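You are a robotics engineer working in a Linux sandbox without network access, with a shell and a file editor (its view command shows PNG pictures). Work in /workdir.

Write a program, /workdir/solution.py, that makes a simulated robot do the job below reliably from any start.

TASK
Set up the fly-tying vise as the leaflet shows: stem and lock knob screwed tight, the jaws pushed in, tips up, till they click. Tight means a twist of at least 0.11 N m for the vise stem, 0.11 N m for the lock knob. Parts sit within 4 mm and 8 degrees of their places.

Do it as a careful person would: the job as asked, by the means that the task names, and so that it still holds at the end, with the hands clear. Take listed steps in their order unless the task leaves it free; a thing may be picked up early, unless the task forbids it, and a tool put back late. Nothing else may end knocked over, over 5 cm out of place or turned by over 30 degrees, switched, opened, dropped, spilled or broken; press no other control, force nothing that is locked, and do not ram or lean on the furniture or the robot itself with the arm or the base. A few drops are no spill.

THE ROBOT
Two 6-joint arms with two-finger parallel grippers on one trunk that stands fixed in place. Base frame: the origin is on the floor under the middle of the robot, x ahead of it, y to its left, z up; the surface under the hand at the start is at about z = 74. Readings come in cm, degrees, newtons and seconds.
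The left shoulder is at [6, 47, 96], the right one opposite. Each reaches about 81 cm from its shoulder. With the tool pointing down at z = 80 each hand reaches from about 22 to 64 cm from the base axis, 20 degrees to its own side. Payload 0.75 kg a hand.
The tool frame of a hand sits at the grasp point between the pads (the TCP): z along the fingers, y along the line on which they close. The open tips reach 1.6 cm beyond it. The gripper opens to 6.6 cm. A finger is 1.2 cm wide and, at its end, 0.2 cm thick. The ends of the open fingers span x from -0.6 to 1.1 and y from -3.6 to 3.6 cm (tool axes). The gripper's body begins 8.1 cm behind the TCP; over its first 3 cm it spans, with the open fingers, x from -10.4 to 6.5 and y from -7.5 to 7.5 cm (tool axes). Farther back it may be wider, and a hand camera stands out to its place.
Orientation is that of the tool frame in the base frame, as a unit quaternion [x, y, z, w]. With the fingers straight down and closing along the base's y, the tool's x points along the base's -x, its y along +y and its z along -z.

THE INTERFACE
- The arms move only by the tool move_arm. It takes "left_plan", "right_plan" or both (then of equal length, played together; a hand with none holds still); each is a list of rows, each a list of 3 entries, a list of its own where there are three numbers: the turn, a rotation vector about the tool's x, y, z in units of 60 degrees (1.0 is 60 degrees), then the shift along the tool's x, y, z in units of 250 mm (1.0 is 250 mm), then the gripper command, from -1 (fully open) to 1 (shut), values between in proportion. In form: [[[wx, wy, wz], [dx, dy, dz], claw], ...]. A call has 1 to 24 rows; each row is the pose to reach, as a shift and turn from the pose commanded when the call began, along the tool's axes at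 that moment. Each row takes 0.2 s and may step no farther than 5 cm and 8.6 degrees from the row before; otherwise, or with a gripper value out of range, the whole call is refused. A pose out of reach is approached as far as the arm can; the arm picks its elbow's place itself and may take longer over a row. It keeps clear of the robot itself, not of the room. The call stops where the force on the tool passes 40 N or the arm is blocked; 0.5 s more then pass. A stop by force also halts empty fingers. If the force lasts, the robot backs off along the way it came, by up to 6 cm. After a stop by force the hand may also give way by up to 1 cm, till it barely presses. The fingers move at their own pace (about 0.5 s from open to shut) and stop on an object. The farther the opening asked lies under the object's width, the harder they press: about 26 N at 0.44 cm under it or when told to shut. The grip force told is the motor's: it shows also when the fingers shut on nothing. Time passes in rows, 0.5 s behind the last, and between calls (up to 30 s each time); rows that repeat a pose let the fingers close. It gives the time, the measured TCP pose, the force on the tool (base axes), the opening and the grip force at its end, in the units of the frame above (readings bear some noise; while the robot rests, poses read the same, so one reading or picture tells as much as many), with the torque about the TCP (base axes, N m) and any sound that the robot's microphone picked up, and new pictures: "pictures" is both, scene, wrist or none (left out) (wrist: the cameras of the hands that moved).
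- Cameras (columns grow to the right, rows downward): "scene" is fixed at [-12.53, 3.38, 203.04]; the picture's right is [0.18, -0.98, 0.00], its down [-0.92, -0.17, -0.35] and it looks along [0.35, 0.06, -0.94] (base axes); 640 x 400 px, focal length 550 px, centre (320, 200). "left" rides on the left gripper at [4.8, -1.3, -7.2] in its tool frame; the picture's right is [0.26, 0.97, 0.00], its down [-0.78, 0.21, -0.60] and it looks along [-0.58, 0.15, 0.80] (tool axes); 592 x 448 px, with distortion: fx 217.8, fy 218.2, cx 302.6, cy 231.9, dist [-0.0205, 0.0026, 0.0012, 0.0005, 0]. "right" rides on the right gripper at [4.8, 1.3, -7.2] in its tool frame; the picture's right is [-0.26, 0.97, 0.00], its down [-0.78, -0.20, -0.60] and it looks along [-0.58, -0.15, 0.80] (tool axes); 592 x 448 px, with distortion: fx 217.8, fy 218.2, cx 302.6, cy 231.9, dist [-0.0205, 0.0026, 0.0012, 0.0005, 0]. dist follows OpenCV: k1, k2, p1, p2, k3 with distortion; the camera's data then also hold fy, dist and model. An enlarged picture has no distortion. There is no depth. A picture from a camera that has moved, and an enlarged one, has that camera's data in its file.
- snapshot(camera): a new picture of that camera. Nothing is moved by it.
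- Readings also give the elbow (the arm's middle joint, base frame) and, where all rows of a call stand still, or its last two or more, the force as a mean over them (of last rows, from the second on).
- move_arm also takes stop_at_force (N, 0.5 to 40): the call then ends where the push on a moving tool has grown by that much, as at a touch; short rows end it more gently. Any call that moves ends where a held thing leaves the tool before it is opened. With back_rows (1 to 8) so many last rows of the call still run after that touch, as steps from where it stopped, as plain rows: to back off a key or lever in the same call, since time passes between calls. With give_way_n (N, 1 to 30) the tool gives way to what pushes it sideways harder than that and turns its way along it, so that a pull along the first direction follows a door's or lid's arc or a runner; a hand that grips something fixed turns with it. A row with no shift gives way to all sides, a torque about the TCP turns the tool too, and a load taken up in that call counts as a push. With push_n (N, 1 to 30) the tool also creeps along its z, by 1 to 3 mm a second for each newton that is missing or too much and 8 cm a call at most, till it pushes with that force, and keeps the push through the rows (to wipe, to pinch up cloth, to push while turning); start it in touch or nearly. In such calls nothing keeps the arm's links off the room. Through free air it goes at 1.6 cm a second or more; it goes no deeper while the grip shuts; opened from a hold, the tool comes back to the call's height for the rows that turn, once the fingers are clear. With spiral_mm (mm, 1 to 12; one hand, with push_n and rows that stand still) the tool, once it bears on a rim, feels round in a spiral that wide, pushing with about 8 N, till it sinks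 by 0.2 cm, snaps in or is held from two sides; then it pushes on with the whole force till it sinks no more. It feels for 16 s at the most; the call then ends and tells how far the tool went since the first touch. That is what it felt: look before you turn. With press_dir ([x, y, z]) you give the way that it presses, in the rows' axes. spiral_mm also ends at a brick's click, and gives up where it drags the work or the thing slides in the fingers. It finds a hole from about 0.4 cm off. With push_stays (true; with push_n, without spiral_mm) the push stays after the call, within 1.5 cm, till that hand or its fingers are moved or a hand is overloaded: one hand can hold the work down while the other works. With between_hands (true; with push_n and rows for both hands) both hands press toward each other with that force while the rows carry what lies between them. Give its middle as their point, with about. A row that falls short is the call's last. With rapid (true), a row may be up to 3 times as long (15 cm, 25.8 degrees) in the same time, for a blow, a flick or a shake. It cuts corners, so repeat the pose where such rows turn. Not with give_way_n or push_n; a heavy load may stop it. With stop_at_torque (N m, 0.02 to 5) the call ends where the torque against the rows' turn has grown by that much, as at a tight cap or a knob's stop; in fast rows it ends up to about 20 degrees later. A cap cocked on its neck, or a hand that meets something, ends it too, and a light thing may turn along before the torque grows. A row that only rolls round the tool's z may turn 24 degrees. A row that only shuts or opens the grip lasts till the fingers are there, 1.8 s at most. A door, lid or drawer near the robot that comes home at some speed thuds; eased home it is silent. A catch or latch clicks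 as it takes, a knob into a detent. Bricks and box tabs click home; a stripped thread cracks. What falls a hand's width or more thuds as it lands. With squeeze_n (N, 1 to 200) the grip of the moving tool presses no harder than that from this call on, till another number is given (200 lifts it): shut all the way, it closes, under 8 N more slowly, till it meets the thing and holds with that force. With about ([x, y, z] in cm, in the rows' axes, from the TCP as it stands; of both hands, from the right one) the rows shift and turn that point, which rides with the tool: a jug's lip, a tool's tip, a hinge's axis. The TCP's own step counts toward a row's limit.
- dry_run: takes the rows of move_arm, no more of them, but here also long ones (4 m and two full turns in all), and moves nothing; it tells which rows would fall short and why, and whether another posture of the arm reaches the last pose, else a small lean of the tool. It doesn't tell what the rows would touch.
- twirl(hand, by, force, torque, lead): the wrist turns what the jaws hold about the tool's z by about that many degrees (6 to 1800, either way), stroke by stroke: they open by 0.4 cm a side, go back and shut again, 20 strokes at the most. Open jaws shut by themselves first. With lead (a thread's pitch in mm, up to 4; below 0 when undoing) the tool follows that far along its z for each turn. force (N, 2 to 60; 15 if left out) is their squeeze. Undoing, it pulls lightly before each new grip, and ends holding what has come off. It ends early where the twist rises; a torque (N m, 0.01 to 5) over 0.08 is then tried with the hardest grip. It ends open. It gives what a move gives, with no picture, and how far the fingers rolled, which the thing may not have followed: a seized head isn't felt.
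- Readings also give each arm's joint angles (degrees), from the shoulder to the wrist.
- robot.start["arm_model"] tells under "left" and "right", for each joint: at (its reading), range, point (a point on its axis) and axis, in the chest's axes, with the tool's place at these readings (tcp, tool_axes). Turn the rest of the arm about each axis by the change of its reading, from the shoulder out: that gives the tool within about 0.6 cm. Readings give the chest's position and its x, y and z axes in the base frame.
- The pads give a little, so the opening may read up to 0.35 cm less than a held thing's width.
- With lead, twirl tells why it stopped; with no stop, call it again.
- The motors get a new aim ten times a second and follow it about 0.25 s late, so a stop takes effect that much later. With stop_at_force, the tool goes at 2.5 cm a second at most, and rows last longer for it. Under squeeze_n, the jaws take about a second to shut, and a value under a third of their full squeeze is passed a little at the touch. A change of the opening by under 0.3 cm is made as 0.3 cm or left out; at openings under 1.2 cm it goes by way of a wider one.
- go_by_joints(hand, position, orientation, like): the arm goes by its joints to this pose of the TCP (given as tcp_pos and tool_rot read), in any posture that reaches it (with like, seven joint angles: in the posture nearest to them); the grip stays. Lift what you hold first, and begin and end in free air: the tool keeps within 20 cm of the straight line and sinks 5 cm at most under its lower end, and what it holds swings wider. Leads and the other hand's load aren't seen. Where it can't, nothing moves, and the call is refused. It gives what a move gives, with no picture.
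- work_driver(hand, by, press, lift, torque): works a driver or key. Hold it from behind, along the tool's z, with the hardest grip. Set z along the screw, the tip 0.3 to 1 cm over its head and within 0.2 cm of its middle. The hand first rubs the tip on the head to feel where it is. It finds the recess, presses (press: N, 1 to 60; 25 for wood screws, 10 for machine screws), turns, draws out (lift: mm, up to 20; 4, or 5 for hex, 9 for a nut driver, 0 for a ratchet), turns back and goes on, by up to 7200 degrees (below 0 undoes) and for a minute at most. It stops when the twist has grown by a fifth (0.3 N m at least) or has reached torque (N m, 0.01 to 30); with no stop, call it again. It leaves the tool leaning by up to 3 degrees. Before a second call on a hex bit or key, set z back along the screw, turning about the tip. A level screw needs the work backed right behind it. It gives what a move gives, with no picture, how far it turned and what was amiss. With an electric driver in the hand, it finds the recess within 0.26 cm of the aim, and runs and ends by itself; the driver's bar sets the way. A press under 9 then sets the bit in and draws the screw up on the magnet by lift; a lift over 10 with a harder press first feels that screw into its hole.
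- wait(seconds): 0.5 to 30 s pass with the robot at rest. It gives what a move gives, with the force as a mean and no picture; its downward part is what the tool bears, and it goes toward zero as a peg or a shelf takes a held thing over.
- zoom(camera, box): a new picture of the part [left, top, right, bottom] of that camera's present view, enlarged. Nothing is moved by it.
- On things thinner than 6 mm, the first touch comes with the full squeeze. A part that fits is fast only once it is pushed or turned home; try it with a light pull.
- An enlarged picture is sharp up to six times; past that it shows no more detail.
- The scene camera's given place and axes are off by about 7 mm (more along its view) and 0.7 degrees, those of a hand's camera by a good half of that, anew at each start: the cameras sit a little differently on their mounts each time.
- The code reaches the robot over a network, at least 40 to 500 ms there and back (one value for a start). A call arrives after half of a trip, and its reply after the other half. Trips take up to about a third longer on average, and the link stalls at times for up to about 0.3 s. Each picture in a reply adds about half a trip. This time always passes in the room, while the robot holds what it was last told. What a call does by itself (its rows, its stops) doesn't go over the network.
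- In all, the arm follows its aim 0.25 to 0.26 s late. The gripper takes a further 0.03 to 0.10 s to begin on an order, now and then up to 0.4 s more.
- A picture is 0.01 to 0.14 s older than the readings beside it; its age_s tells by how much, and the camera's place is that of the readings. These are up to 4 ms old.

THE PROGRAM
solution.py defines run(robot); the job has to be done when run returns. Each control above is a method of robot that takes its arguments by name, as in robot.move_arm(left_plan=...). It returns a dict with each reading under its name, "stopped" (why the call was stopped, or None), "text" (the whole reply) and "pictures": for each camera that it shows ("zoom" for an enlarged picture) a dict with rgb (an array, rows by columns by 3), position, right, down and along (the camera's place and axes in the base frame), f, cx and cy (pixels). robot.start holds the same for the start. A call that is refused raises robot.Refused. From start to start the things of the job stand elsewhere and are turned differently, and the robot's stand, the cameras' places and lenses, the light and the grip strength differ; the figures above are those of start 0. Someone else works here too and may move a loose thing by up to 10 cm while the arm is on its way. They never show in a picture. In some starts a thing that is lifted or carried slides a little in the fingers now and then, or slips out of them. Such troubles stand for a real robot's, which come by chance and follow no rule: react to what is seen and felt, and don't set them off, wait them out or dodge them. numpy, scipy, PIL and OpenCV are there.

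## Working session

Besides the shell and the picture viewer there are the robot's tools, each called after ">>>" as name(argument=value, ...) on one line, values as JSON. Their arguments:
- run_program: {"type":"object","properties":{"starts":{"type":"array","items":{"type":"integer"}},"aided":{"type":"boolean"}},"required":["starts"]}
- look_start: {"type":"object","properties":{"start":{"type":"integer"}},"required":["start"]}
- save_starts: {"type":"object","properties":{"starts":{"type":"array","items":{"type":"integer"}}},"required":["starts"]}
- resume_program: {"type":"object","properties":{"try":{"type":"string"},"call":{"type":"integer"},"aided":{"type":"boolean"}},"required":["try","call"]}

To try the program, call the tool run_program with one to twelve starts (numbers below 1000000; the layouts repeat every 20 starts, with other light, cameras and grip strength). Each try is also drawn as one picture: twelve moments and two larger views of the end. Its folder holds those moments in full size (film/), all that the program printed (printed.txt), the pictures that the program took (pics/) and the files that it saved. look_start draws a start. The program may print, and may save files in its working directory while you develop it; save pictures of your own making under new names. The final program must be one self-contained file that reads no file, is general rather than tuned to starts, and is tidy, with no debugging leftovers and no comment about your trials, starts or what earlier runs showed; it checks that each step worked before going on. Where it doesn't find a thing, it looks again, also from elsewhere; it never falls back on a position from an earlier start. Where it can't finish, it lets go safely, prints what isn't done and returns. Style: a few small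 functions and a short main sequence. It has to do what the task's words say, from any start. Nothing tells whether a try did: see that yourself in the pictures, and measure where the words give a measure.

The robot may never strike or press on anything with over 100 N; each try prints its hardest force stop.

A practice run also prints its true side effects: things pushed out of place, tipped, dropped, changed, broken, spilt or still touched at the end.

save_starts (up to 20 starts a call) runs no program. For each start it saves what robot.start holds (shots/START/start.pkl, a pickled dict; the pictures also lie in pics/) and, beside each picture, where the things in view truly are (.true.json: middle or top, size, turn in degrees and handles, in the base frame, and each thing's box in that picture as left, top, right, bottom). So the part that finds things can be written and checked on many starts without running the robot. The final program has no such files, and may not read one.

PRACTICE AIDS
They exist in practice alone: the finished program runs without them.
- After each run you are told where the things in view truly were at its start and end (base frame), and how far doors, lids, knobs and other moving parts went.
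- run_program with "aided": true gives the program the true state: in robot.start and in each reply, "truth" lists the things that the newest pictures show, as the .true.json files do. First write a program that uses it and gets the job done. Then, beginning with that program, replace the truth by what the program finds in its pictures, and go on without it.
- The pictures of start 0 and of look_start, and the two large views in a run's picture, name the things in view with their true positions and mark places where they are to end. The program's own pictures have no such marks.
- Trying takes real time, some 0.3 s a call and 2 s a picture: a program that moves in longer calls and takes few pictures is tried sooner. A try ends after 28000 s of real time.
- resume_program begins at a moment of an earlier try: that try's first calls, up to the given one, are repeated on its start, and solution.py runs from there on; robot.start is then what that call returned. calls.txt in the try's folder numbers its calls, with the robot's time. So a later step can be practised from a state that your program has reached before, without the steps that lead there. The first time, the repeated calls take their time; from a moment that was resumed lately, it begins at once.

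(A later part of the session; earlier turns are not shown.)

```bash
cd /workdir && cat src/job.py
```

```text
# ---------------------------------------------------------------- looking about

OUTLOOKS = {"left": [(38, 15), (53, 15), (55, 38), (39, 42)], "right": [(38, -18), (52, -15), (51, 4), (37, 0)]}


def nearer(arms, spot):
    return min(arms, key=lambda arm: norm(spot - shoulder(arm.side)))


def survey(arms, wanted, outlooks=None):
    """Has free hands photograph the table from above, from new places each time, until the wanted things are found."""
    world = arms[0].world
    rounds = [{side: np.add(spots, by) for side, spots in OUTLOOKS.items()} for by in ((0, 0), (-5, 6), (-4, -13))]
    for spots in [outlooks] * bool(outlooks) + rounds:
        pictures = []
        for arm in arms:
            for spot in spots.get(arm.side, ()):
                arm.other.park()
                if arm.face(np.r_[spot, TABLE_HEIGHT], 36):
                    pictures.append(arm.wide_picture())
                    world.keep(pictures[-1], f"view {len(pictures)}")
        if world.knows("pedestal"):
            arms[-1].other.park()
            watch(arms[-1], apply(world.pose("pedestal"), 12 * Z), 32)
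            pictures.append(arms[-1].wide_picture())
        gone = take_stock(world, pictures, wanted[-1] if world.knows("pedestal") else None)
        if all(map(world.knows, wanted)) and "pedestal" not in gone:
            return
    if missing := [name for name in wanted if not world.knows(name)]:
        raise Trouble("not found: " + ", ".join(missing))


def watch(arm, spot, distance=24, tilts=(70, 60, 80, 50, 40, 20)):
    """Has the free hand look at a spot from the side, across the other camera's line of sight."""
    world = arm.world
    sight = unit(spot - world.pose(arm.other.side + " camera")[:3, 3])
    ring, azimuths = spot + circle(1.6, 0, sides=6), heading(spot - shoulder(arm.side)) + np.arange(-60, 61, 15)
    others = world.obstacles([arm.side, "stem", "table"]).values()

    def dislike(eye):
        blockers = [(frame(-eye[:3]) @ pose, solids) for pose, solids in others]
        covered = hidden(np.vstack([spot, ring]) - eye[:3], blockers)
        return 1.5 * (unit(spot - eye[:3]) @ sight) ** 2 + 1.5 * covered[0] + covered[1:].mean()

    return arm.face(spot, distance, tilts, azimuths, dislike)


def read_square(arm):
    """Looks closely at the stem's square to learn how it is turned."""
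    world = arm.world
    top = apply(world.pose("stem"), 15.8 * Z)
    arm.other.park()
    watch(arm, top, 19, (50, 40, 60, 30, 15))
    arm.look("stem", at=top, margin=3)
    trials = [(0.45, world)]
    for yaw in range(-45, 45, 15):
        trial = world.fork()
        trial.value["stem"] = world.value["stem"] @ turn(Z, yaw)
        trial.loosen("stem", doubt(0.02, 0, 0.02, 6), own_axes=True)
        trials.append((trial.fit(arm.latest, "stem") or 1, trial))
    log('square', [(round(float(m), 2), round(wrap(heading(t.pose('stem')[:3, 0]), 90))) for m, t in trials], truth('stem'))  #dev
    world.__dict__ = min(trials, key=lambda trial: trial[0])[1].__dict__


def place_of(world, name, short=0.0):
    """Where a part is to be set, or that far short of it, turned about its axis no more than it has to be."""
    goal, pose = seat(world, name) @ frame(-PLACES[name][1] * short), world.pose(name)
    yaw = heading((inv(goal) @ aligning(pose[:3, 2], goal[:3, 2]) @ pose)[:3, 0])
    return goal @ turn(Z, yaw - wrap(yaw, PERIODS.get(name, 360)))


def miss(world, name):
    """How far a part is off its place, along and about the axes of that place, in cm and degrees."""
    return offset(np.eye(4), inv(place_of(world, name)) @ world.pose(name)) * np.repeat([1, 180 / np.pi], 3)


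def sunk(world, name):
    """How deep a part is in its seat, or minus one if it is beside it."""
    (_, way, run), off = PLACES[name], miss(world, name)[:3]
    depth = off @ way + run
    return depth if norm(np.cross(off, way)) < 0.3 + 0.03 * run + 0.3 * np.clip(depth - 0.5, 0, 1.5) else -1


# ---------------------------------------------------------------- taking and laying down

def unbury(world, name):
    """Raises a part that is thought to reach into the table."""
    depth = world.pose("table")[2, 3] - apply(world.pose(name), CORNERS[name])[:, 2].min()
    world.value[name] = shift(z=max(depth - 0.05, 0)) @ world.value[name]


def approach(arm, name, grasp):
    """Brings the open hand round a part, looking on the way."""
    world = arm.world
    arm.other.park()
    arm.open_for(handle_at(name, grasp).width)
    arm.travel(world.pose(name) @ grasp @ shift(z=-7))
    for back in 3, 0:
        was, seen, loose = world.pose(name), arm.look(name), world.parent[name] == "table"
        if loose and norm((world.pose(name) - was)[:3, 3]) > 1.5 + back / 2:
            log('MOVED', name)  #dev
            raise Surprise
        if back and loose and name in PLACES and lies_otherwise(world, arm.latest, name):
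            log('SURPRISE', name, err(np.eye(4), world.pose(name)), truth(name))  #dev
            raise Surprise
        if not seen and (loose or not arm.look("pedestal")):
            raise Trouble("the " + name + " is not where it was")
        unbury(world, name)
        if room_among(world.obstacles([arm.side, name]), arm.side, [world.pose(name) @ grasp], hand_cloud(3), 0) < -0.6:
            raise Trouble("there is no room for the hand at the " + name)
        arm.slide(world.pose(name) @ grasp @ shift(z=-back))
    arm.settle(world.pose(name) @ grasp, 0.25)


def grip(arm, name, grasp):
    """Brings the hand round a part and shuts it."""
    approach(arm, name, grasp)
    arm.set_gap(0)
    arm.rest()
    log('grip', name, arm.gap, (inv(arm.pose) @ arm.world.pose(name))[:3, 3])  #dev
    if not arm.holds():
        raise Trouble("the grip on the " + name + " missed")


def centre_in_hand(arm, name, handle):
    """Takes it that a part which has just been gripped lies squarely between the fingers."""
    pose = inv(arm.pose) @ arm.world.pose(name)
    held = pose @ handle.pose
    across = held[:3, :3] @ (held[1, :3] * (Y if handle.flat else X + Y))
    pose = frame(held[:3, 3] * (X + Z)) @ aligning(across, Y) @ frame(-held[:3, 3]) @ pose
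    spread = np.r_[0.15, 0.07, 0.15, np.radians([1.2, 3, 1.2])]
    arm.world.put(name, arm.pose @ pose, spread, arm.side, (arm.pose @ held)[:3, 3])


def take(arms, name, goals, needed=0.0):
    """Grips a part with the hand that can best bring it to one of the goals. Gives that arm, or None."""
    world = arms[0].world
    unbury(world, name)
    ends = [world.pose(name) @ flip for flip in [np.eye(4), shift(z=6.5) @ UPSIDE_DOWN][:1 + (name == "sleeve")]]
    plans = [(*choose(arm, name, pose, *goals, needed), arm, pose) for arm in arms for pose in ends]
    cost, grasp, _, arm, pose = min(plans, key=lambda plan: plan[0])
    if grasp is None:
        return None
    log('plan', name, arm.side, '%.2f' % cost, grasp[:3, 3], 'tilt %.0f' % (angle(-grasp[:3, 2], Z) * np.sign(-grasp[2, 0])))  #dev
    if pose is not ends[0]:
        world.put(name, pose, doubt(0.4, 3), world.parent[name])
    grip(arm, name, grasp)
    centre_in_hand(arm, name, handle_at(name, grasp))
    return arm


def find_in_hand(arm, name):
    """Looks how a part lies in the hand. Unless it is clearly where it was, both cameras seek where it has slid to."""
    world, held = arm.world, arm.world.value[name]
    if not arm.holds():
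        raise Trouble("the " + name + " has slipped out")
    if not arm.look(name) or distance(held, world.value[name]) > 0.7 or (world.fork().fit(arm.latest, name) or 1) > 0.33:
        middle = apply(world.pose(name), CORNERS[name].mean(0))
        watch(arm.other, middle, 28)
        arm.other.look(at=middle, margin=5 + SIZES[name] / 2)
        discover(world, [arm.wide_picture(), arm.other.latest], name, [trials_in_hand], 0.05)


def fetch(arms, name):
    """Takes up a part for the vise; if no hand can bring it there at once, it is first laid down more handily."""
    world = arms[0].world
    if name == "stem":
        read_square(nearer(arms, world.pose(name)[:3, 3]))
    arm = direct = take(arms, name, goals_for(world, name))
    if not direct:
        places = spare_places(arms, name)
        arm = take(arms, name, places) or take(arms, name, places, -0.35)
    if not arm:
        raise Trouble("there is no way to take the " + name)
    arm.slide(shift(z=3) @ arm.pose)
    arm.look(name)
    if not direct:
        lay_aside(arm, name, places)


def hand_for(arm, name, goal):
    """The tool pose that brings a held part to a goal."""
    return goal @ inv(arm.world.value[name])


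def let_go(arm, name, parent, spread):
    world = arm.world
    world.attach(name, parent)
    arm.open_for(arm.width)
    arm.rest()
    world.loosen(name, spread)
    arm.slide(arm.pose @ shift(z=-6))


def lay_aside(arm, name, places):
    """Lays a held part down in one of some spare places."""
    for lift in 0, 0.5, 1.2, 2.5:
        goal = choose(arm, name, None, shift(z=lift) @ places[0], *places[1:])[2]
        if goal is not None:
            break
    else:
        raise Trouble("there is no place to lay the " + name + " down")
    log('aside', name, err(np.eye(4), goal))  #dev
    arm.other.travel(PARKED)
    arm.travel(hand_for(arm, name, shift(z=3) @ goal))
    arm.look(name)
    arm.slide(hand_for(arm, name, shift(z=-0.3) @ goal), 4)
    let_go(arm, name, "table", doubt(0.2, 4, 0.2 + lift / 2, 4))
    if not arm.look(name):
        raise Trouble("the " + name + " has rolled away")


def draw_near(arm):
    """Slides the pedestal towards the arm if the hand could not stand upright over the top of the stem."""
    world, start = arm.world, arm.world.pose("pedestal")
    out = (start[:3, 3] - shoulder(arm.side)) * [1, 1, 0]
    if norm(out) < FARTHEST:
        return
    pull = unit(out) * (FARTHEST - 0.7) - out
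    grasp = choose(arm, "pedestal", start, *between(start, frame(pull) @ start))[1]
    if grasp is None:
        raise Trouble("the pedestal is out of reach")
    grip(arm, "pedestal", grasp)
    begin = aim = arm.pose
    for _ in range(3):
        left = (pull - offset(begin, arm.pose)[:3]) * [1, 1, 0]
        if norm(left) > 0.4:
            arm.slide(frame(left) @ aim, 4, aim)
            aim = frame(left) @ aim
    arm.slide(arm.pose, 4, aim)
    moved = offset(begin, arm.pose)[:3] * [1, 1, 0]
    arm.open_for(arm.width)
    arm.rest()
    world.put("pedestal", frame(moved) @ world.pose("pedestal"), doubt(0.3, 0, 0, 8))
    arm.slide(arm.pose @ shift(z=-7))
    if not arm.look("pedestal"):
        raise Trouble("the pedestal is not where it was drawn")
    log('pulled', pull, moved, true_rel())  #dev


# ---------------------------------------------------------------- setting parts on the vise

def inspect(arm, name):
    """Both cameras look closely at where a held part meets the vise. Gives which of the two were seen."""
    world = arm.world
    for looker in arm, arm.other:
        world.loosen(looker.side, doubt(0.08, 0.1))
    world.loosen(name, doubt(0.04, 0.3))
    world.loosen("pedestal", doubt(0.08, 0, 0, 0.5))
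    return set.union(*[looker.look(name, MATES[name], at=world.pose(name)[:3, 3], margin=4) for looker in (arm, arm.other)])


def mate(arm, name):
    """Pecks with a held part at the mouth of its seat until it has gone in."""
    world, (trim, cast), (_, way, run) = arm.world, np.zeros((2, 3)), PLACES[name]
    level = int(way[2] == 0)
    enough = 0.25 if level else min(0.6 * run, 0.45)

    def goal(depth, lift=0.0):
        aside = frame(place_of(world, name)[:3, :3] @ (trim + cast) + lift * Z)
        return hand_for(arm, name, aside @ place_of(world, name, run - depth))

    def push(depths, lifts, shakes, newtons):
        forces = np.outer(newtons * (0.5 if level else 1), place_of(world, name)[:3, :3] @ way)
        arm.creep(list(map(goal, depths, lifts)), shakes, forces)
        inspect(arm, name)
        log('peck', name, miss(world, name), 'sunk %.2f' % sunk(world, name), 'trim', trim, LAST[arm.side + '_contact_force'], true_rel(name))  #dev
        return sunk(world, name)

    for pecks in range(8):
        arm.slide(goal(-0.9), 5)
        if name not in inspect(arm, name):
            raise Trouble("the " + name + " is not seen in the hand")
        log('backed', name, miss(world, name), arm.force)  #dev
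        if pecks and sunk(world, name) > (-0.1 if name in THREADS else enough):
            # It no longer comes away, so it has caught in its seat.
            return arm.ease()
        arm.settle(goal(-0.9), 0.6)
        depth = push(np.minimum(np.arange(14) * 0.15 - 1, 0.25), np.zeros(14),
                     np.r_[np.linspace(2.6, 0.7, 6), 0, [1.2] * 6, 0], np.clip(np.arange(14) * 1.5 - 12, 0, 4))
        if -0.5 < depth < enough:
            lifts = level * np.array([1, 2, 3, 2, 1, 0, -1, -2, -1, 0, 0]) * 0.12 * -np.sign(miss(world, name)[2])
            depth = push([0.3] * 11, lifts, [2] * 10 + [0], np.linspace(4, 7, 11))
        if depth > enough:
            return
        # If it was seen to be right over the mouth and still stayed out, the sight is doubted and the aim cast about.
        off = miss(world, name)[:3] * (way == 0) - cast
        trim -= 0.35 * np.clip(off, -0.6, 0.6)
        cast = 0.3 * np.roll([np.cos(2.4 * pecks), np.sin(2.4 * pecks), 0], level) * (pecks > 1 and norm(off) < 0.25)
        world.loosen(name, 0.5 * STRAYS["hand"] * cast.any())
    raise Trouble("the " + name + " does not go in")


def wiggle(arm, name, goal):
    """Frees a part that has caught on a shoulder of the stem, by turning it to and fro under a light push."""
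    arm.creep([arm.pose] * 2, np.zeros(2))
    inspect(arm, name)
    here = shift(z=(arm.world.pose(name) - goal)[2, 3]) @ goal
    yaws = np.r_[0, 0, 3, 6, 2, -2, -6, -3, 2, 5, 0, -4, 0, 0]
    arm.creep([hand_for(arm, name, here @ turn(Z, yaw)) for yaw in yaws], np.r_[np.full(13, 2.2), 0],
              np.outer(np.minimum(np.arange(14), 6), -Z))
    log('wiggle', name, miss(arm.world, name), arm.force, true_rel(name))  #dev


def guide(arm, name, goal):
    """Takes a held part down the stem to a goal, slowly past the shoulders, with a slight shake."""
    world, catches = arm.world, 0
    while catches < 4:
        start, stride = world.pose(name), 0.9 if sunk(world, name) < 3.6 else 7
        drop = (start - goal)[2, 3]
        end = shift(z=max(drop - stride, 0)) @ goal
        shares = np.r_[np.linspace(0, 1, min(int(distance(start, end) / 0.4) + 3, 22)), 1, 1]
        arm.creep([hand_for(arm, name, nudge(start, s * offset(start, end))) for s in shares],
                  np.r_[np.full(len(shares) - 1, 1.2), 0])
        log('guide', name, miss(world, name), arm.force)  #dev
        if drop < stride:
            return
        if (start - world.pose(name))[2, 3] < 0.3 * stride:
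            catches += 1
            wiggle(arm, name, goal)
    raise Trouble("the " + name + " catches on the stem")


def amiss(world, name, slack=1.0):
    off = miss(world, name)
    return off[2] > 0.3 * slack or abs(off[5]) > SWIVELS.get(name, 6) * slack
< truncated lines 327-388 >
...le they still push a little, so as not to draw the jaws out again.
    for newtons in range(newtons - 3, 0, -3):
        if arm.force @ inward < -4:
            press(newtons)
    arm.open_for(arm.width)
    holder.creep([poses[holder]] * 4, np.zeros(4), -6 * Z)
    let_go(holder, "sleeve", "pedestal", doubt(0.02, 0.5, 0.1, 4))
    let_go(arm, "jaws", "pedestal", doubt(0.2, 2))
    world.loosen("pedestal", doubt(0.3, 0, 0, 3))
    # Pushing at the jaws can undo the stem. Turning the knob once more will bring both threads up tight.
    world.fastened.discard("knob")
    if "jaws" not in world.fastened:
        raise Trouble("the jaws do not click")


def carry(arm, name):
    """Brings a held part before its seat, and anew if it has slid. Gives how far short of its place the hand gets."""
    world, (_, way, run) = arm.world, PLACES[name]
    for _ in range(4):
        held, goal = world.value[name], choose(arm, name, None, *goals_for(world, name))[2]
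        if goal is None:
            break
        short = round(-way @ (inv(seat(world, name)) @ goal)[:3, 3], 1)
        arm.other.park()
        arm.travel(hand_for(arm, name, goal @ frame(way * (short - run - 2.5))))
        find_in_hand(arm, name)
        if name == "stem":
            read_square(arm.other)
        if distance(held, world.value[name]) < 1.5:
            return short
    raise Trouble("the " + name + " lies badly in the hand")


def set_in(arm, name):
    """Carries a held part to the vise and sets it on."""
    world, short, names = arm.world, carry(arm, name), dict.fromkeys([name, MATES[name], "pedestal"])
    watch(arm.other, place_of(world, name, PLACES[name][2] + 0.4)[:3, 3])
    if not {name, MATES[name]} <= arm.other.look(*names) | arm.look(*names):
        raise Trouble(f"the {name} and the {MATES[name]} are not both seen")
    mate(arm, name)
    checkpoint([arm, arm.other][::-HANDED[arm.side]], name + '_in')  #dev
    if name in THREADS:
        world.turned[name] = 0
        arm.rest()
        arm.slide(arm.pose)
        let_go(arm, name, "pedestal", doubt(0.05, 1, 0.1, 4))
    elif name == "jaws":
        click(arm)
    else:
        lay(arm, name, short)


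# ---------------------------------------------------------------- screwing

# For each threaded part: the heights of the hand and of the tight part over the table, its width, lead and travel,
# and the number of small steps by which it is turned on once it resists.
THREADS = {"stem": (19.0, 1.8, 0.8, 0.125, 0.5, 5), "knob": (20.85, 18.55, 2.38, 0.1, 0.6, 12)}
# The twist to tighten to, and how far from its shoulder a hand can still stand upright over the stem.
TIGHT, FARTHEST = 0.17, 55.2


def straddle(arm, name):
    """Brings the open hand down over a threaded part that sits in its place. Gives the pose to turn it in."""
    world, (height, _, width, *_), guide_part = arm.world, THREADS[name], "head" if name == "knob" else name

    def spot(below=0):
        return apply(world.pose(guide_part), (height - below - world.value[guide_part][2, 3]) * Z)

    def grasp():
        options = spun(frame(spot()) @ pointing(heading(world.pose(guide_part)[:3, 0]), 0), range(0, 360, 90))
        return options[np.abs(arm.joints_for(options)[:, 5]).argmin()]

    arm.travel(PARKED)
    if name == "stem" and world.turned[name]:
        read_square(arm.other)
    watch(arm.other, spot(1))
    if name not in arm.other.look(*dict.fromkeys([name, guide_part]), at=spot(1), margin=3):
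        raise Trouble("the " + name + " has not stayed in its seat")
    arm.other.park()
    arm.open_for(width)
    arm.travel(grasp() @ shift(z=-3.5))
    for back in 2, 0:
        arm.look(guide_part, "pedestal", at=spot(2), margin=5)
        arm.settle(grasp() @ shift(z=-back))
    log('straddle', err(grasp(), arm.pose), miss(world, name), true_rel(name))  #dev
    return grasp()


def square_yaw(arm):
    """How far the square that the hand is tightening has yet to turn to face along the pedestal."""
    return wrap(heading((inv(arm.world.pose("pedestal")) @ arm.pose)[:3, 1]) + 3, 90)


def regrip(arm, grasp, squeeze, way=1):
    """Lets go of a threaded part, turns the hand back against the way it works by whole quarters, and grips again."""
    arm.open_for(arm.width)
    arm.relax()
    arm.roll(-way * ((way * HANDED[arm.side] * arm.aim[5] + 125) // 90 * 90))
    arm.settle(grasp @ turn(Z, heading((inv(grasp) @ arm.pose)[:3, 0])), 0.25)
    arm.relax()
    arm.set_gap(0, squeeze)


def turn_on(arm, name, grasp, degrees):
    """Turns a gripped part as far as asked or as the wrist allows, and gives the twist felt.

    The grasp is kept over the part by where the shut fingers have drawn the hand before and after the turn."""
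    def recentre():
        grasp[:3, 3] = apply(arm.pose, np.clip((inv(arm.pose) @ grasp)[:3, 3], [-0.25, 0, -9], [0.25, 0, 9]))

    if not -0.35 < arm.gap - arm.width < 0.25:
        raise Trouble("the grip on the " + name + " has slipped")
    recentre()
    degrees = np.clip(degrees, *np.array([-165, 165]) - HANDED[arm.side] * arm.aim[5])
    arm.world.turned[name] += degrees
    twist = arm.roll(degrees)
    recentre()
    log('turn %.0f twist %.2f lag %.1f gap %.2f z %.2f' % (arm.world.turned[name], twist, (arm.aim - arm.joints)[5], arm.gap, arm.pose[2, 3]), grasp[:3, 3], (inv(arm.pose) @ grasp)[:1, 3], truth(name), truth('pedestal'))  #dev
    return twist


def run_down(arm, name, grasp):
    """Spins a part down its thread in a light grip, which slips if the part comes tight early."""
    world, (*_, lead, travel, _) = arm.world, THREADS[name]
    with contextlib.suppress(Trouble):
        while (free := 360 * travel / lead - 70 - world.turned[name]) > 10:
            regrip(arm, grasp, 9)
            turn_on(arm, name, grasp, free)


def tighten(arm, name, grasp):
    """Turns a part home, in the end with a firm grip and in short steps, until the twist is well over what is asked."""
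    arm.relax()
    idle, twists = np.median([arm.roll(degrees) for degrees in (-30, 10, 10, 10)][1:]), np.zeros(1)
    log('idle %.2f' % idle)  #dev
    run_down(arm, name, grasp)
    for steps in range(170):
        if not steps or HANDED[arm.side] * arm.aim[5] > 150:
            regrip(arm, grasp, 200)
        stride = 2.5 if steps < 3 else 14 if twists[-1] < 0.07 else 4
        twists = np.r_[twists, turn_on(arm, name, grasp, stride) - idle]
        if twists[-2:].mean() > TIGHT or twists[-1] > TIGHT + 0.05 or twists[-THREADS[name][-1]:].min() > 0.1:
            arm.open_for(arm.width)
            return arm.rest()
    raise Trouble("the " + name + " does not come tight")


def unscrew(arm, grasp):
    """Turns the stem right out of its thread, to where a new start brings its square to face along the pedestal."""
    turned = arm.world.turned
    turned["stem"] = 17 * 90 + (17 - square_yaw(arm)) % 90
    while turned["stem"] > 0:
        regrip(arm, grasp, 200, -1)
        turn_on(arm, "stem", grasp, -turned["stem"])
    arm.open_for(arm.width)
    arm.rest()
    arm.slide(shift(z=3) @ arm.pose)
    arm.world.put("stem", seat(arm.world, "stem") @ turn(Z, square_yaw(arm)), doubt(0.02, 0.3, 0.1, 3), "pedestal")


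def screw(arm, name, spare_tries=2):
    """Screws a part tight; the stem anew if it ends up askew. A part that came tight early has to be seen to be down."""
    world, (height, home, _, lead, travel, *_) = arm.world, THREADS[name]
    grasp = straddle(arm, name)
    tighten(arm, name, grasp)
    early = world.turned[name] < 330 * travel / lead
    pose = world.pose("pedestal") @ shift(z=home) @ turn(Z, square_yaw(arm))
    log('hand yaw %.1f' % square_yaw(arm))  #dev
    world.put(name, pose, doubt(0.02, 0.1, 0.3 if early else 0.03, 4), "pedestal")
    if name == "knob":
        world.value["stem"] = turn(Z, -DRAG) @ world.value["stem"]
        for part in ["head"] + ["jaws"] * ("jaws" in world.fastened):
            world.put(part, seat(world, part), doubt(0.03, 0.3, 0.05, 4), "pedestal")
    world.loosen("pedestal", doubt(0.3, 0, 0, 3))
    arm.slide(shift(z=3) @ arm.pose)
    arm.look("pedestal", "stem")
    log('fresh yaw %.1f' % square_yaw(arm), true_rel('stem'))  #dev
    if name == "stem" and spare_tries and not -3 < square_yaw(arm) < 8:
        log('UNSCREW %.1f' % square_yaw(arm))  #dev
        unscrew(arm, grasp)
        return screw(arm, name, spare_tries - 1)
    arm.travel(PARKED)
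    top = apply(world.pose("pedestal"), (height - 1) * Z)
    watch(arm.other, top)
    arm.other.look("pedestal", "stem")
    seen = arm.other.look(name, at=top, margin=3)
    log('tight', name, early, seen, rel(world, name), true_rel(*dict.fromkeys([name, 'stem', 'jaws', 'dish', 'cradle'])))  #dev
    if not early or seen and world.value[name][2, 3] < home + 0.3:
        world.fastened.add(name)


# ---------------------------------------------------------------- the job

def free_hands(arms, name, keep=False):
    """Backs both hands away and lets go of a held part safely. If it is off the vise and may be kept, gives its arm."""
    world = arms[0].world
    for arm in arms:
        arm.ease()
    for arm in sorted(arms, key=lambda arm: world.parent.get(name) == arm.side):
        if world.parent.get(name) != arm.side or not arm.holds():
            if arm.clearance(arm.joints[None]) < 2.5:
                arm.set_gap(max(arm.gap + 0.8, arm.width + SPREAD))
                arm.slide(arm.pose @ shift(z=-5))
        elif sunk(world, name) > 0.3:
            let_go(arm, name, "pedestal", STRAYS["pedestal"])
        else:
            arm.slide(frame(world.pose("pedestal")[:3, :3] @ PLACES[name][1] * -3) @ arm.pose)
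            find_in_hand(arm, name)
            if keep:
                return arm
            lay_aside(arm, name, spare_places(arms, name))
    return None


def examine(arms, *names):
    """Looks from above and aslant, if need be from several places, how parts sit on the vise. Tells whether all do."""
    world = arms[0].world
    for (above, aslant), spot in (arms, [3, -3, 12]), (arms[::-1], [2, 0, 12]), (arms, [-2, 3, 12]):
        middle = apply(world.pose("pedestal"), spot)
        aslant.park()
        above.face(middle, 31)
        watch(aslant, middle, 31, (42, 50, 34, 60))
        world.loosen("pedestal", doubt(0.2, 0, 0, 2))
        seen = ["pedestal" in arm.look("pedestal", "stem", at=middle, margin=13) for arm in arms]
        if any(seen) and all([discover(world, [arm.latest for arm in arms], name, [trials_on_vise]) for name in names]):
            return True
    return False


def recover(arms, name, keep):
    """After some trouble, frees the hands and finds out anew where the part and the things round it are."""
    world, outlooks = arms[0].world, None
    if holder := free_hands(arms, name, keep):
        return survey([holder.other], ["pedestal"], {holder.other.side: []})
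    if world.knows(name) and world.knows(HOSTS[name]) and world.parent[name] != "table" and norm(miss(world, name)[:2]) < 4:
        world.attach(name, "pedestal")
        if name in world.fastened or examine(arms, name):
            return
    if world.knows(name):
        spot = world.pose(name)[:3, 3]
        outlooks = {nearer(arms, spot).side: [spot[:2] + [0, 5], spot[:2] - [0, 5]]}
    world.parent.pop(name, None)
    survey(arms, ["pedestal", name], outlooks)


def advance(arms, name):
    """Takes the next step for a part, by where it is now. Tells whether it is done."""
    world, where = arms[0].world, arms[0].world.parent[name]
    if where == "pedestal" and (name in world.fastened or name not in (*THREADS, "jaws") and not amiss(world, name)):
        return True
    if where == "table":
        with contextlib.suppress(Surprise):
            if name == "stem":
                draw_near(arms[0])
            fetch(arms, name)
    elif where in HANDED:
        set_in(arms[where == "right"], name)
    elif name in THREADS:
        screw(arms[0], name)
    else:
        arm = take(arms, name, between(world.pose(name), place_of(world, name)))
        if not arm:
            raise Trouble("the " + name + " cannot be reached to set it right")
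        if name == "jaws":
            click(arm)
        else:
            lay(arm, name)
    return False


def install(arms, name):
    """Works on a part until it is done, and goes on after troubles."""
    world, troubles = arms[0].world, []
    world.placed.discard(name)
    for _ in range(30):
        try:
            if troubles[-1:] == [True] or not all(map(world.knows, ("pedestal", name))):
                recover(arms, name, keep=not any(troubles[-3:-1]))
            troubles.append(False)
            checkpoint(arms, '%s_%d' % (name, len(troubles)))  #dev
            if advance(arms, name):
                if name == "head":
                    world.put(name, seat(world, name) @ turn(Z, miss(world, name)[5]), doubt(0.03, 0.3, 0.05, 2), "pedestal")
                return world.placed.add(name)
        except Trouble as trouble:
            log('TROUBLE', trouble); print('TROUBLE', trouble)  #dev
            troubles.append(True)
            if sum(troubles) > 8:
                raise
    raise Trouble("the " + name + " keeps ending up amiss")


def review(arms):
    """Looks whether the parts that turn freely on the stem still point the right way, and sets them right."""
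    world, given_up = arms[0].world, []
    for _ in range(5):
        try:
            seen = examine(arms, *SWIVELS)
        except Trouble as trouble:
            log('TROUBLE', trouble); print('TROUBLE', trouble)  #dev
            free_hands(arms, "cradle")
            continue
        log('review', seen, [miss(arms[0].world, name) for name in SWIVELS], true_rel(*SWIVELS))  #dev
        wrong = [name for name in SWIVELS if world.knows(name) and amiss(world, name)] + list({"jaws"} - world.fastened)
        if seen and not wrong:
            return
        if seen and set(wrong) <= set(given_up):
            break
        for name in sorted(set(wrong) - set(given_up)):
            try:
                install(arms, name)
            except Trouble:
                given_up.append(name)
                free_hands(arms, name)
    raise Trouble("the dish and the cradle are not seen to point the right way")


def run(robot):
    world = World()
    arms = [Arm(robot, world, side) for side in HANDED]
    arms[0].other, arms[1].other = arms[::-1]
    with contextlib.suppress(Trouble):
        survey(arms, list(RESTS))
    to_do = [*PLACES, "knob"]
    try:
        while to_do:
            install(arms, to_do[0])
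            to_do.pop(0)
        review(arms)
    except Trouble as trouble:
        print(f"Stopped: {trouble}. Not done: {', '.join(dict.fromkeys(to_do)) or 'setting the dish and the cradle straight'}.")
        with contextlib.suppress(Trouble):
            free_hands(arms, (to_do or ["cradle"])[0])
    for arm in arms:
        with contextlib.suppress(Trouble):
            arm.park()
    log('END', true_rel(*PLACES))  #dev
```

```bash
cd /workdir && for n in 206 207 215 237 652 796 844 964 1232 1233 1324 1625 1736 1979 2026 2071; do sed -n "$((n-1)),$((n+1))p" solution.py; echo ---; done; awk 'length>120' solution.py | wc -l; sed -n 325,392p src/job.py; cat sub.py
```

```text
        "leaflet": [Solid(mirrored([(0, 21, 0.6), (0.4, 21, 0), (14.9, 21, 26.5), (15.3, 21, 26.3)]), "white", False)],
        "stem": [Solid(drum(0.6, 2.8, 14.6), "steel"), Solid(drum(1.08, 1, 2.8, 0.08), "steel", False).mark(circle(1, 2.8), Z),
                 Solid(np.vstack([circle(0.27, 0), drum(0.38, 0.25, 1)]), "steel", False), Solid(drum(0.28, 16.6, 17.6, 0.07), "steel", False),
---
        "stem": [Solid(drum(0.6, 2.8, 14.6), "steel"), Solid(drum(1.08, 1, 2.8, 0.08), "steel", False).mark(circle(1, 2.8), Z),
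                 Solid(np.vstack([circle(0.27, 0), drum(0.38, 0.25, 1)]), "steel", False), Solid(drum(0.28, 16.6, 17.6, 0.07), "steel", False),
                 Solid(np.vstack([square(0.4, 14.6), square(0.4, 16.5), square(0.3, 16.6)]), "steel")],
---
                     for end in ((13, 0, 1.5), (13, 1, 4.65), (13, -1, 4.65))]],
        "head": [Solid(block((1.17, 3.58), (-1.08, 1.08), (0.02, 2.18)), "blue").mark(apply(level, square(0.43, 3.58)), X),
                 Solid(block((-1.17, 1.17), (-1.17, 1.17), (0, 2.2)), "blue")
---
HAND_BODY = [Solid(block((-2.7, 3.3), (-7.6, 7.6), (-11.5, -8))), Solid(block((-3, 3), (-3.5, 3.5), (-24, -11.5))),
             Solid(mirrored([(-10.6, 2.4, -9.8), (-10, 2.4, -14.6), (-6, 2.4, -8.7), (-2.7, 2.4, -11), (-2.7, 2.4, -14)])),
             Solid(mirrored([(3.3, 2.3, -7.4), (3.3, 2.3, -9), (5.6, 2.3, -9.2), (6.7, 2.3, -7.9), (5.6, 2.3, -6.9)]))]
---
        tops = [top * (SHAPES[name][0].gap(apply(inv(self.pose(name)), spots) * [1, 1, 0] + 0.4 * Z) < 0)
                for name, top in (("stem board", BOARD), ("jaws board", BOARD), ("pedestal", PLATE)) if name in self.parent]
        return self.pose("table")[2, 3] + functools.reduce(np.maximum, tops, np.zeros(np.shape(spots)[:-1]))
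---
    poses = products([frame(middle) @ turn(Z, yaw)], [turn(Y, tilt) for tilt in range(76, 105, 2)], [shift(z=-7)])
    lifts = [(world.height_at(points) - points[:, 2]).max() for points in [apply(p, cloud(SHAPES["stem"])) for p in poses]]
    return shift(z=min(lifts)) @ poses[np.argmin(lifts)]
---
    for _, picture, pose, pivot in rough[:14]:
        if len(trials) < 6 and not any(support > 0.3 and distance(pose, trial.pose(name)) < 2.5 for support, trial in trials):
            trial = world.fork()
---
    """How near a hand's forearm and some points that ride on it come to the things, and the thin things to its body."""
    axes = [apply(pose, np.linspace(0 * Z, FOREARM * Z, 11)) for pose in forearm(side, joint_angles(side, np.array(poses)))]
    most = clearance(np.vstack(axes), things.values(), most + 4) - 4
---
           "sleeve": [Handle(shift(z=5.5), 1.8), Handle(shift(z=4), 1.8, 0.16)],
           "cradle": [Handle(shift(z=1), 2.18), *[Handle(shift(x, 0, 1.1) @ LYING, 0.34, MAKESHIFT + x / 20) for x in (3, 7)]],
           "head": [Handle(shift(0.3, 0, 1.1), 2.34, 0, True), Handle(shift(2.4, 0, 1.1) @ ON_SIDE[0], 2.16, MAKESHIFT, True)],
---
           "cradle": [Handle(shift(z=1), 2.18), *[Handle(shift(x, 0, 1.1) @ LYING, 0.34, MAKESHIFT + x / 20) for x in (3, 7)]],
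           "head": [Handle(shift(0.3, 0, 1.1), 2.34, 0, True), Handle(shift(2.4, 0, 1.1) @ ON_SIDE[0], 2.16, MAKESHIFT, True)],
           "jaws": [Handle(shift(3.9), 1.52, 0, True), Handle(shift(3.9, 0, 0.23) @ ON_SIDE[0], 2.0, MAKESHIFT, True)]}
---
            break
        least = 0.7 if start is None else room(options[k], start, shift(z=3 * (arm.world.parent[name] == "table")) @ start)
        least = min(least, room(options[k], goals[g], entries[g])) if least > needed else least
---
    world.loosen("pedestal", doubt(0.08, 0, 0, 0.5))
    return set.union(*[looker.look(name, MATES[name], at=world.pose(name)[:3, 3], margin=4) for looker in (arm, arm.other)])

---
        if 0.35 < left < run:
            arm.creep([hand_for(arm, "jaws", place_of(world, "jaws", max(left - 0.5, 0)))] * 8, [1.5] * 7 + [0], 3 * inward)
            inspect(arm, "jaws")
---
        return survey([holder.other], ["pedestal"], {holder.other.side: []})
    if world.knows(name) and world.knows(HOSTS[name]) and world.parent[name] != "table" and norm(miss(world, name)[:2]) < 4:
        world.attach(name, "pedestal")
---
                if name == "head":
                    world.put(name, seat(world, name) @ turn(Z, miss(world, name)[5]), doubt(0.03, 0.3, 0.05, 2), "pedestal")
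                return world.placed.add(name)
---
    except Trouble as trouble:
        print(f"Stopped: {trouble}. Not done: {', '.join(dict.fromkeys(to_do)) or 'setting the dish and the cradle straight'}.")
        with contextlib.suppress(Trouble):
---
28
    off = miss(world, name)
    return off[2] > 0.3 * slack or abs(off[5]) > SWIVELS.get(name, 6) * slack


def lay(arm, name, short=0.0):
    """Takes a part down the stem to its place, or that far short of it, sets it right by sight and lets go."""
    world = arm.world
    guide(arm, name, place_of(world, name, short or -0.3))
    watch(arm.other, place_of(world, name, short + 1)[:3, 3])
    for _ in range(0 if short else 4):
        off = miss(world, name)
        world.put(name, place_of(world, name, off[2]) @ turn(Z, off[5]), doubt(0.03, 1, 0.15, 2), "pedestal")
        world.loosen("pedestal", doubt(0.1, 0, 0, 1))
        for looker in arm.other, arm:
            looker.look(name, "pedestal")
        world.attach(name, arm.side)
        log('lay', name, miss(world, name), LAST[arm.side + '_contact_force'], true_rel(name))  #dev
        if not amiss(world, name, 0.5):
            break
        guide(arm, name, place_of(world, name, -0.5))
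    let_go(arm, name, "pedestal", doubt(0.1, 2, 1 if short else 0.2, 2))
    if name not in arm.other.look(name, "pedestal") | arm.look(name, "pedestal"):
        raise Trouble("the " + name + " has not stayed where it was laid")
    log('laid', name, miss(world, name), true_rel(name))  #dev


def steady(arm):
    """Grips the vise by the sleeve on its stem."""
    pose = arm.world.pose("sleeve")
    grasp = choose(arm, "sleeve", pose, *between(pose, pose))[1]
    if grasp is None:
        raise Trouble("the vise cannot be steadied")
    log('steady', arm.side, grasp[:3, 3], 'tilt %.0f' % (angle(-grasp[:3, 2], Z) * np.sign(-grasp[2, 0])))  #dev
    grip(arm, "sleeve", grasp)


def click(arm):
    """Pushes the held jaws home, harder and harder, while the other hand holds against that."""
    world, holder, (_, way, run) = arm.world, arm.other, PLACES["jaws"]
    inward = place_of(world, "jaws")[:3, :3] @ way
    for _ in range(5):
        left = run - sunk(world, "jaws")
        if 0.35 < left < run:
            arm.creep([hand_for(arm, "jaws", place_of(world, "jaws", max(left - 0.5, 0)))] * 8, [1.5] * 7 + [0], 3 * inward)
            inspect(arm, "jaws")
            log('slide', miss(world, 'jaws'), arm.force, true_rel('jaws'))  #dev
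    if miss(world, "jaws")[0] > run - 0.25:
        raise Trouble("the jaws do not slide in")
    steady(holder)
    checkpoint([arm, holder][::-HANDED[arm.side]], 'steadied')  #dev
    poses = {holder: holder.pose, arm: arm.pose}

    def press(newtons, jolt=1.1):
        push = arm.bearable(newtons * inward, 6.3 + 0.075 * newtons)
        against = holder.bearable(-push * (1.1 if norm(push) > newtons - 1 else jolt), 6.5)
        holder.creep([poses[holder]] * 3, np.zeros(3), against - np.clip(2 * newtons, 6, 11) * Z)
        arm.creep([poses[arm]] * 5, [1.5] * 4 + [0], push)
        log('press', newtons, push, arm.force, '|', against, holder.force, '|', err(poses[arm], arm.pose), err(poses[holder], holder.pose), true_rel('jaws'))  #dev

    for newtons, jolt in zip([4, 8, 11, *range(13, 28)], itertools.cycle([0.7, 1.3])):
        press(newtons, jolt)
        if "jaws" in world.fastened:
            break
    # The fingers open while they still push a little, so as not to draw the jaws out again.
    for newtons in range(newtons - 3, 0, -3):
        if arm.force @ inward < -4:
            press(newtons)
    arm.open_for(arm.width)
def sub(path, old, new):
    path='/workdir/src/'+path+'.py' if '/' not in path else path
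    s=open(path).read(); assert s.count(old)==1,(old,s.count(old)); open(path,'w').write(s.replace(old,new))
```

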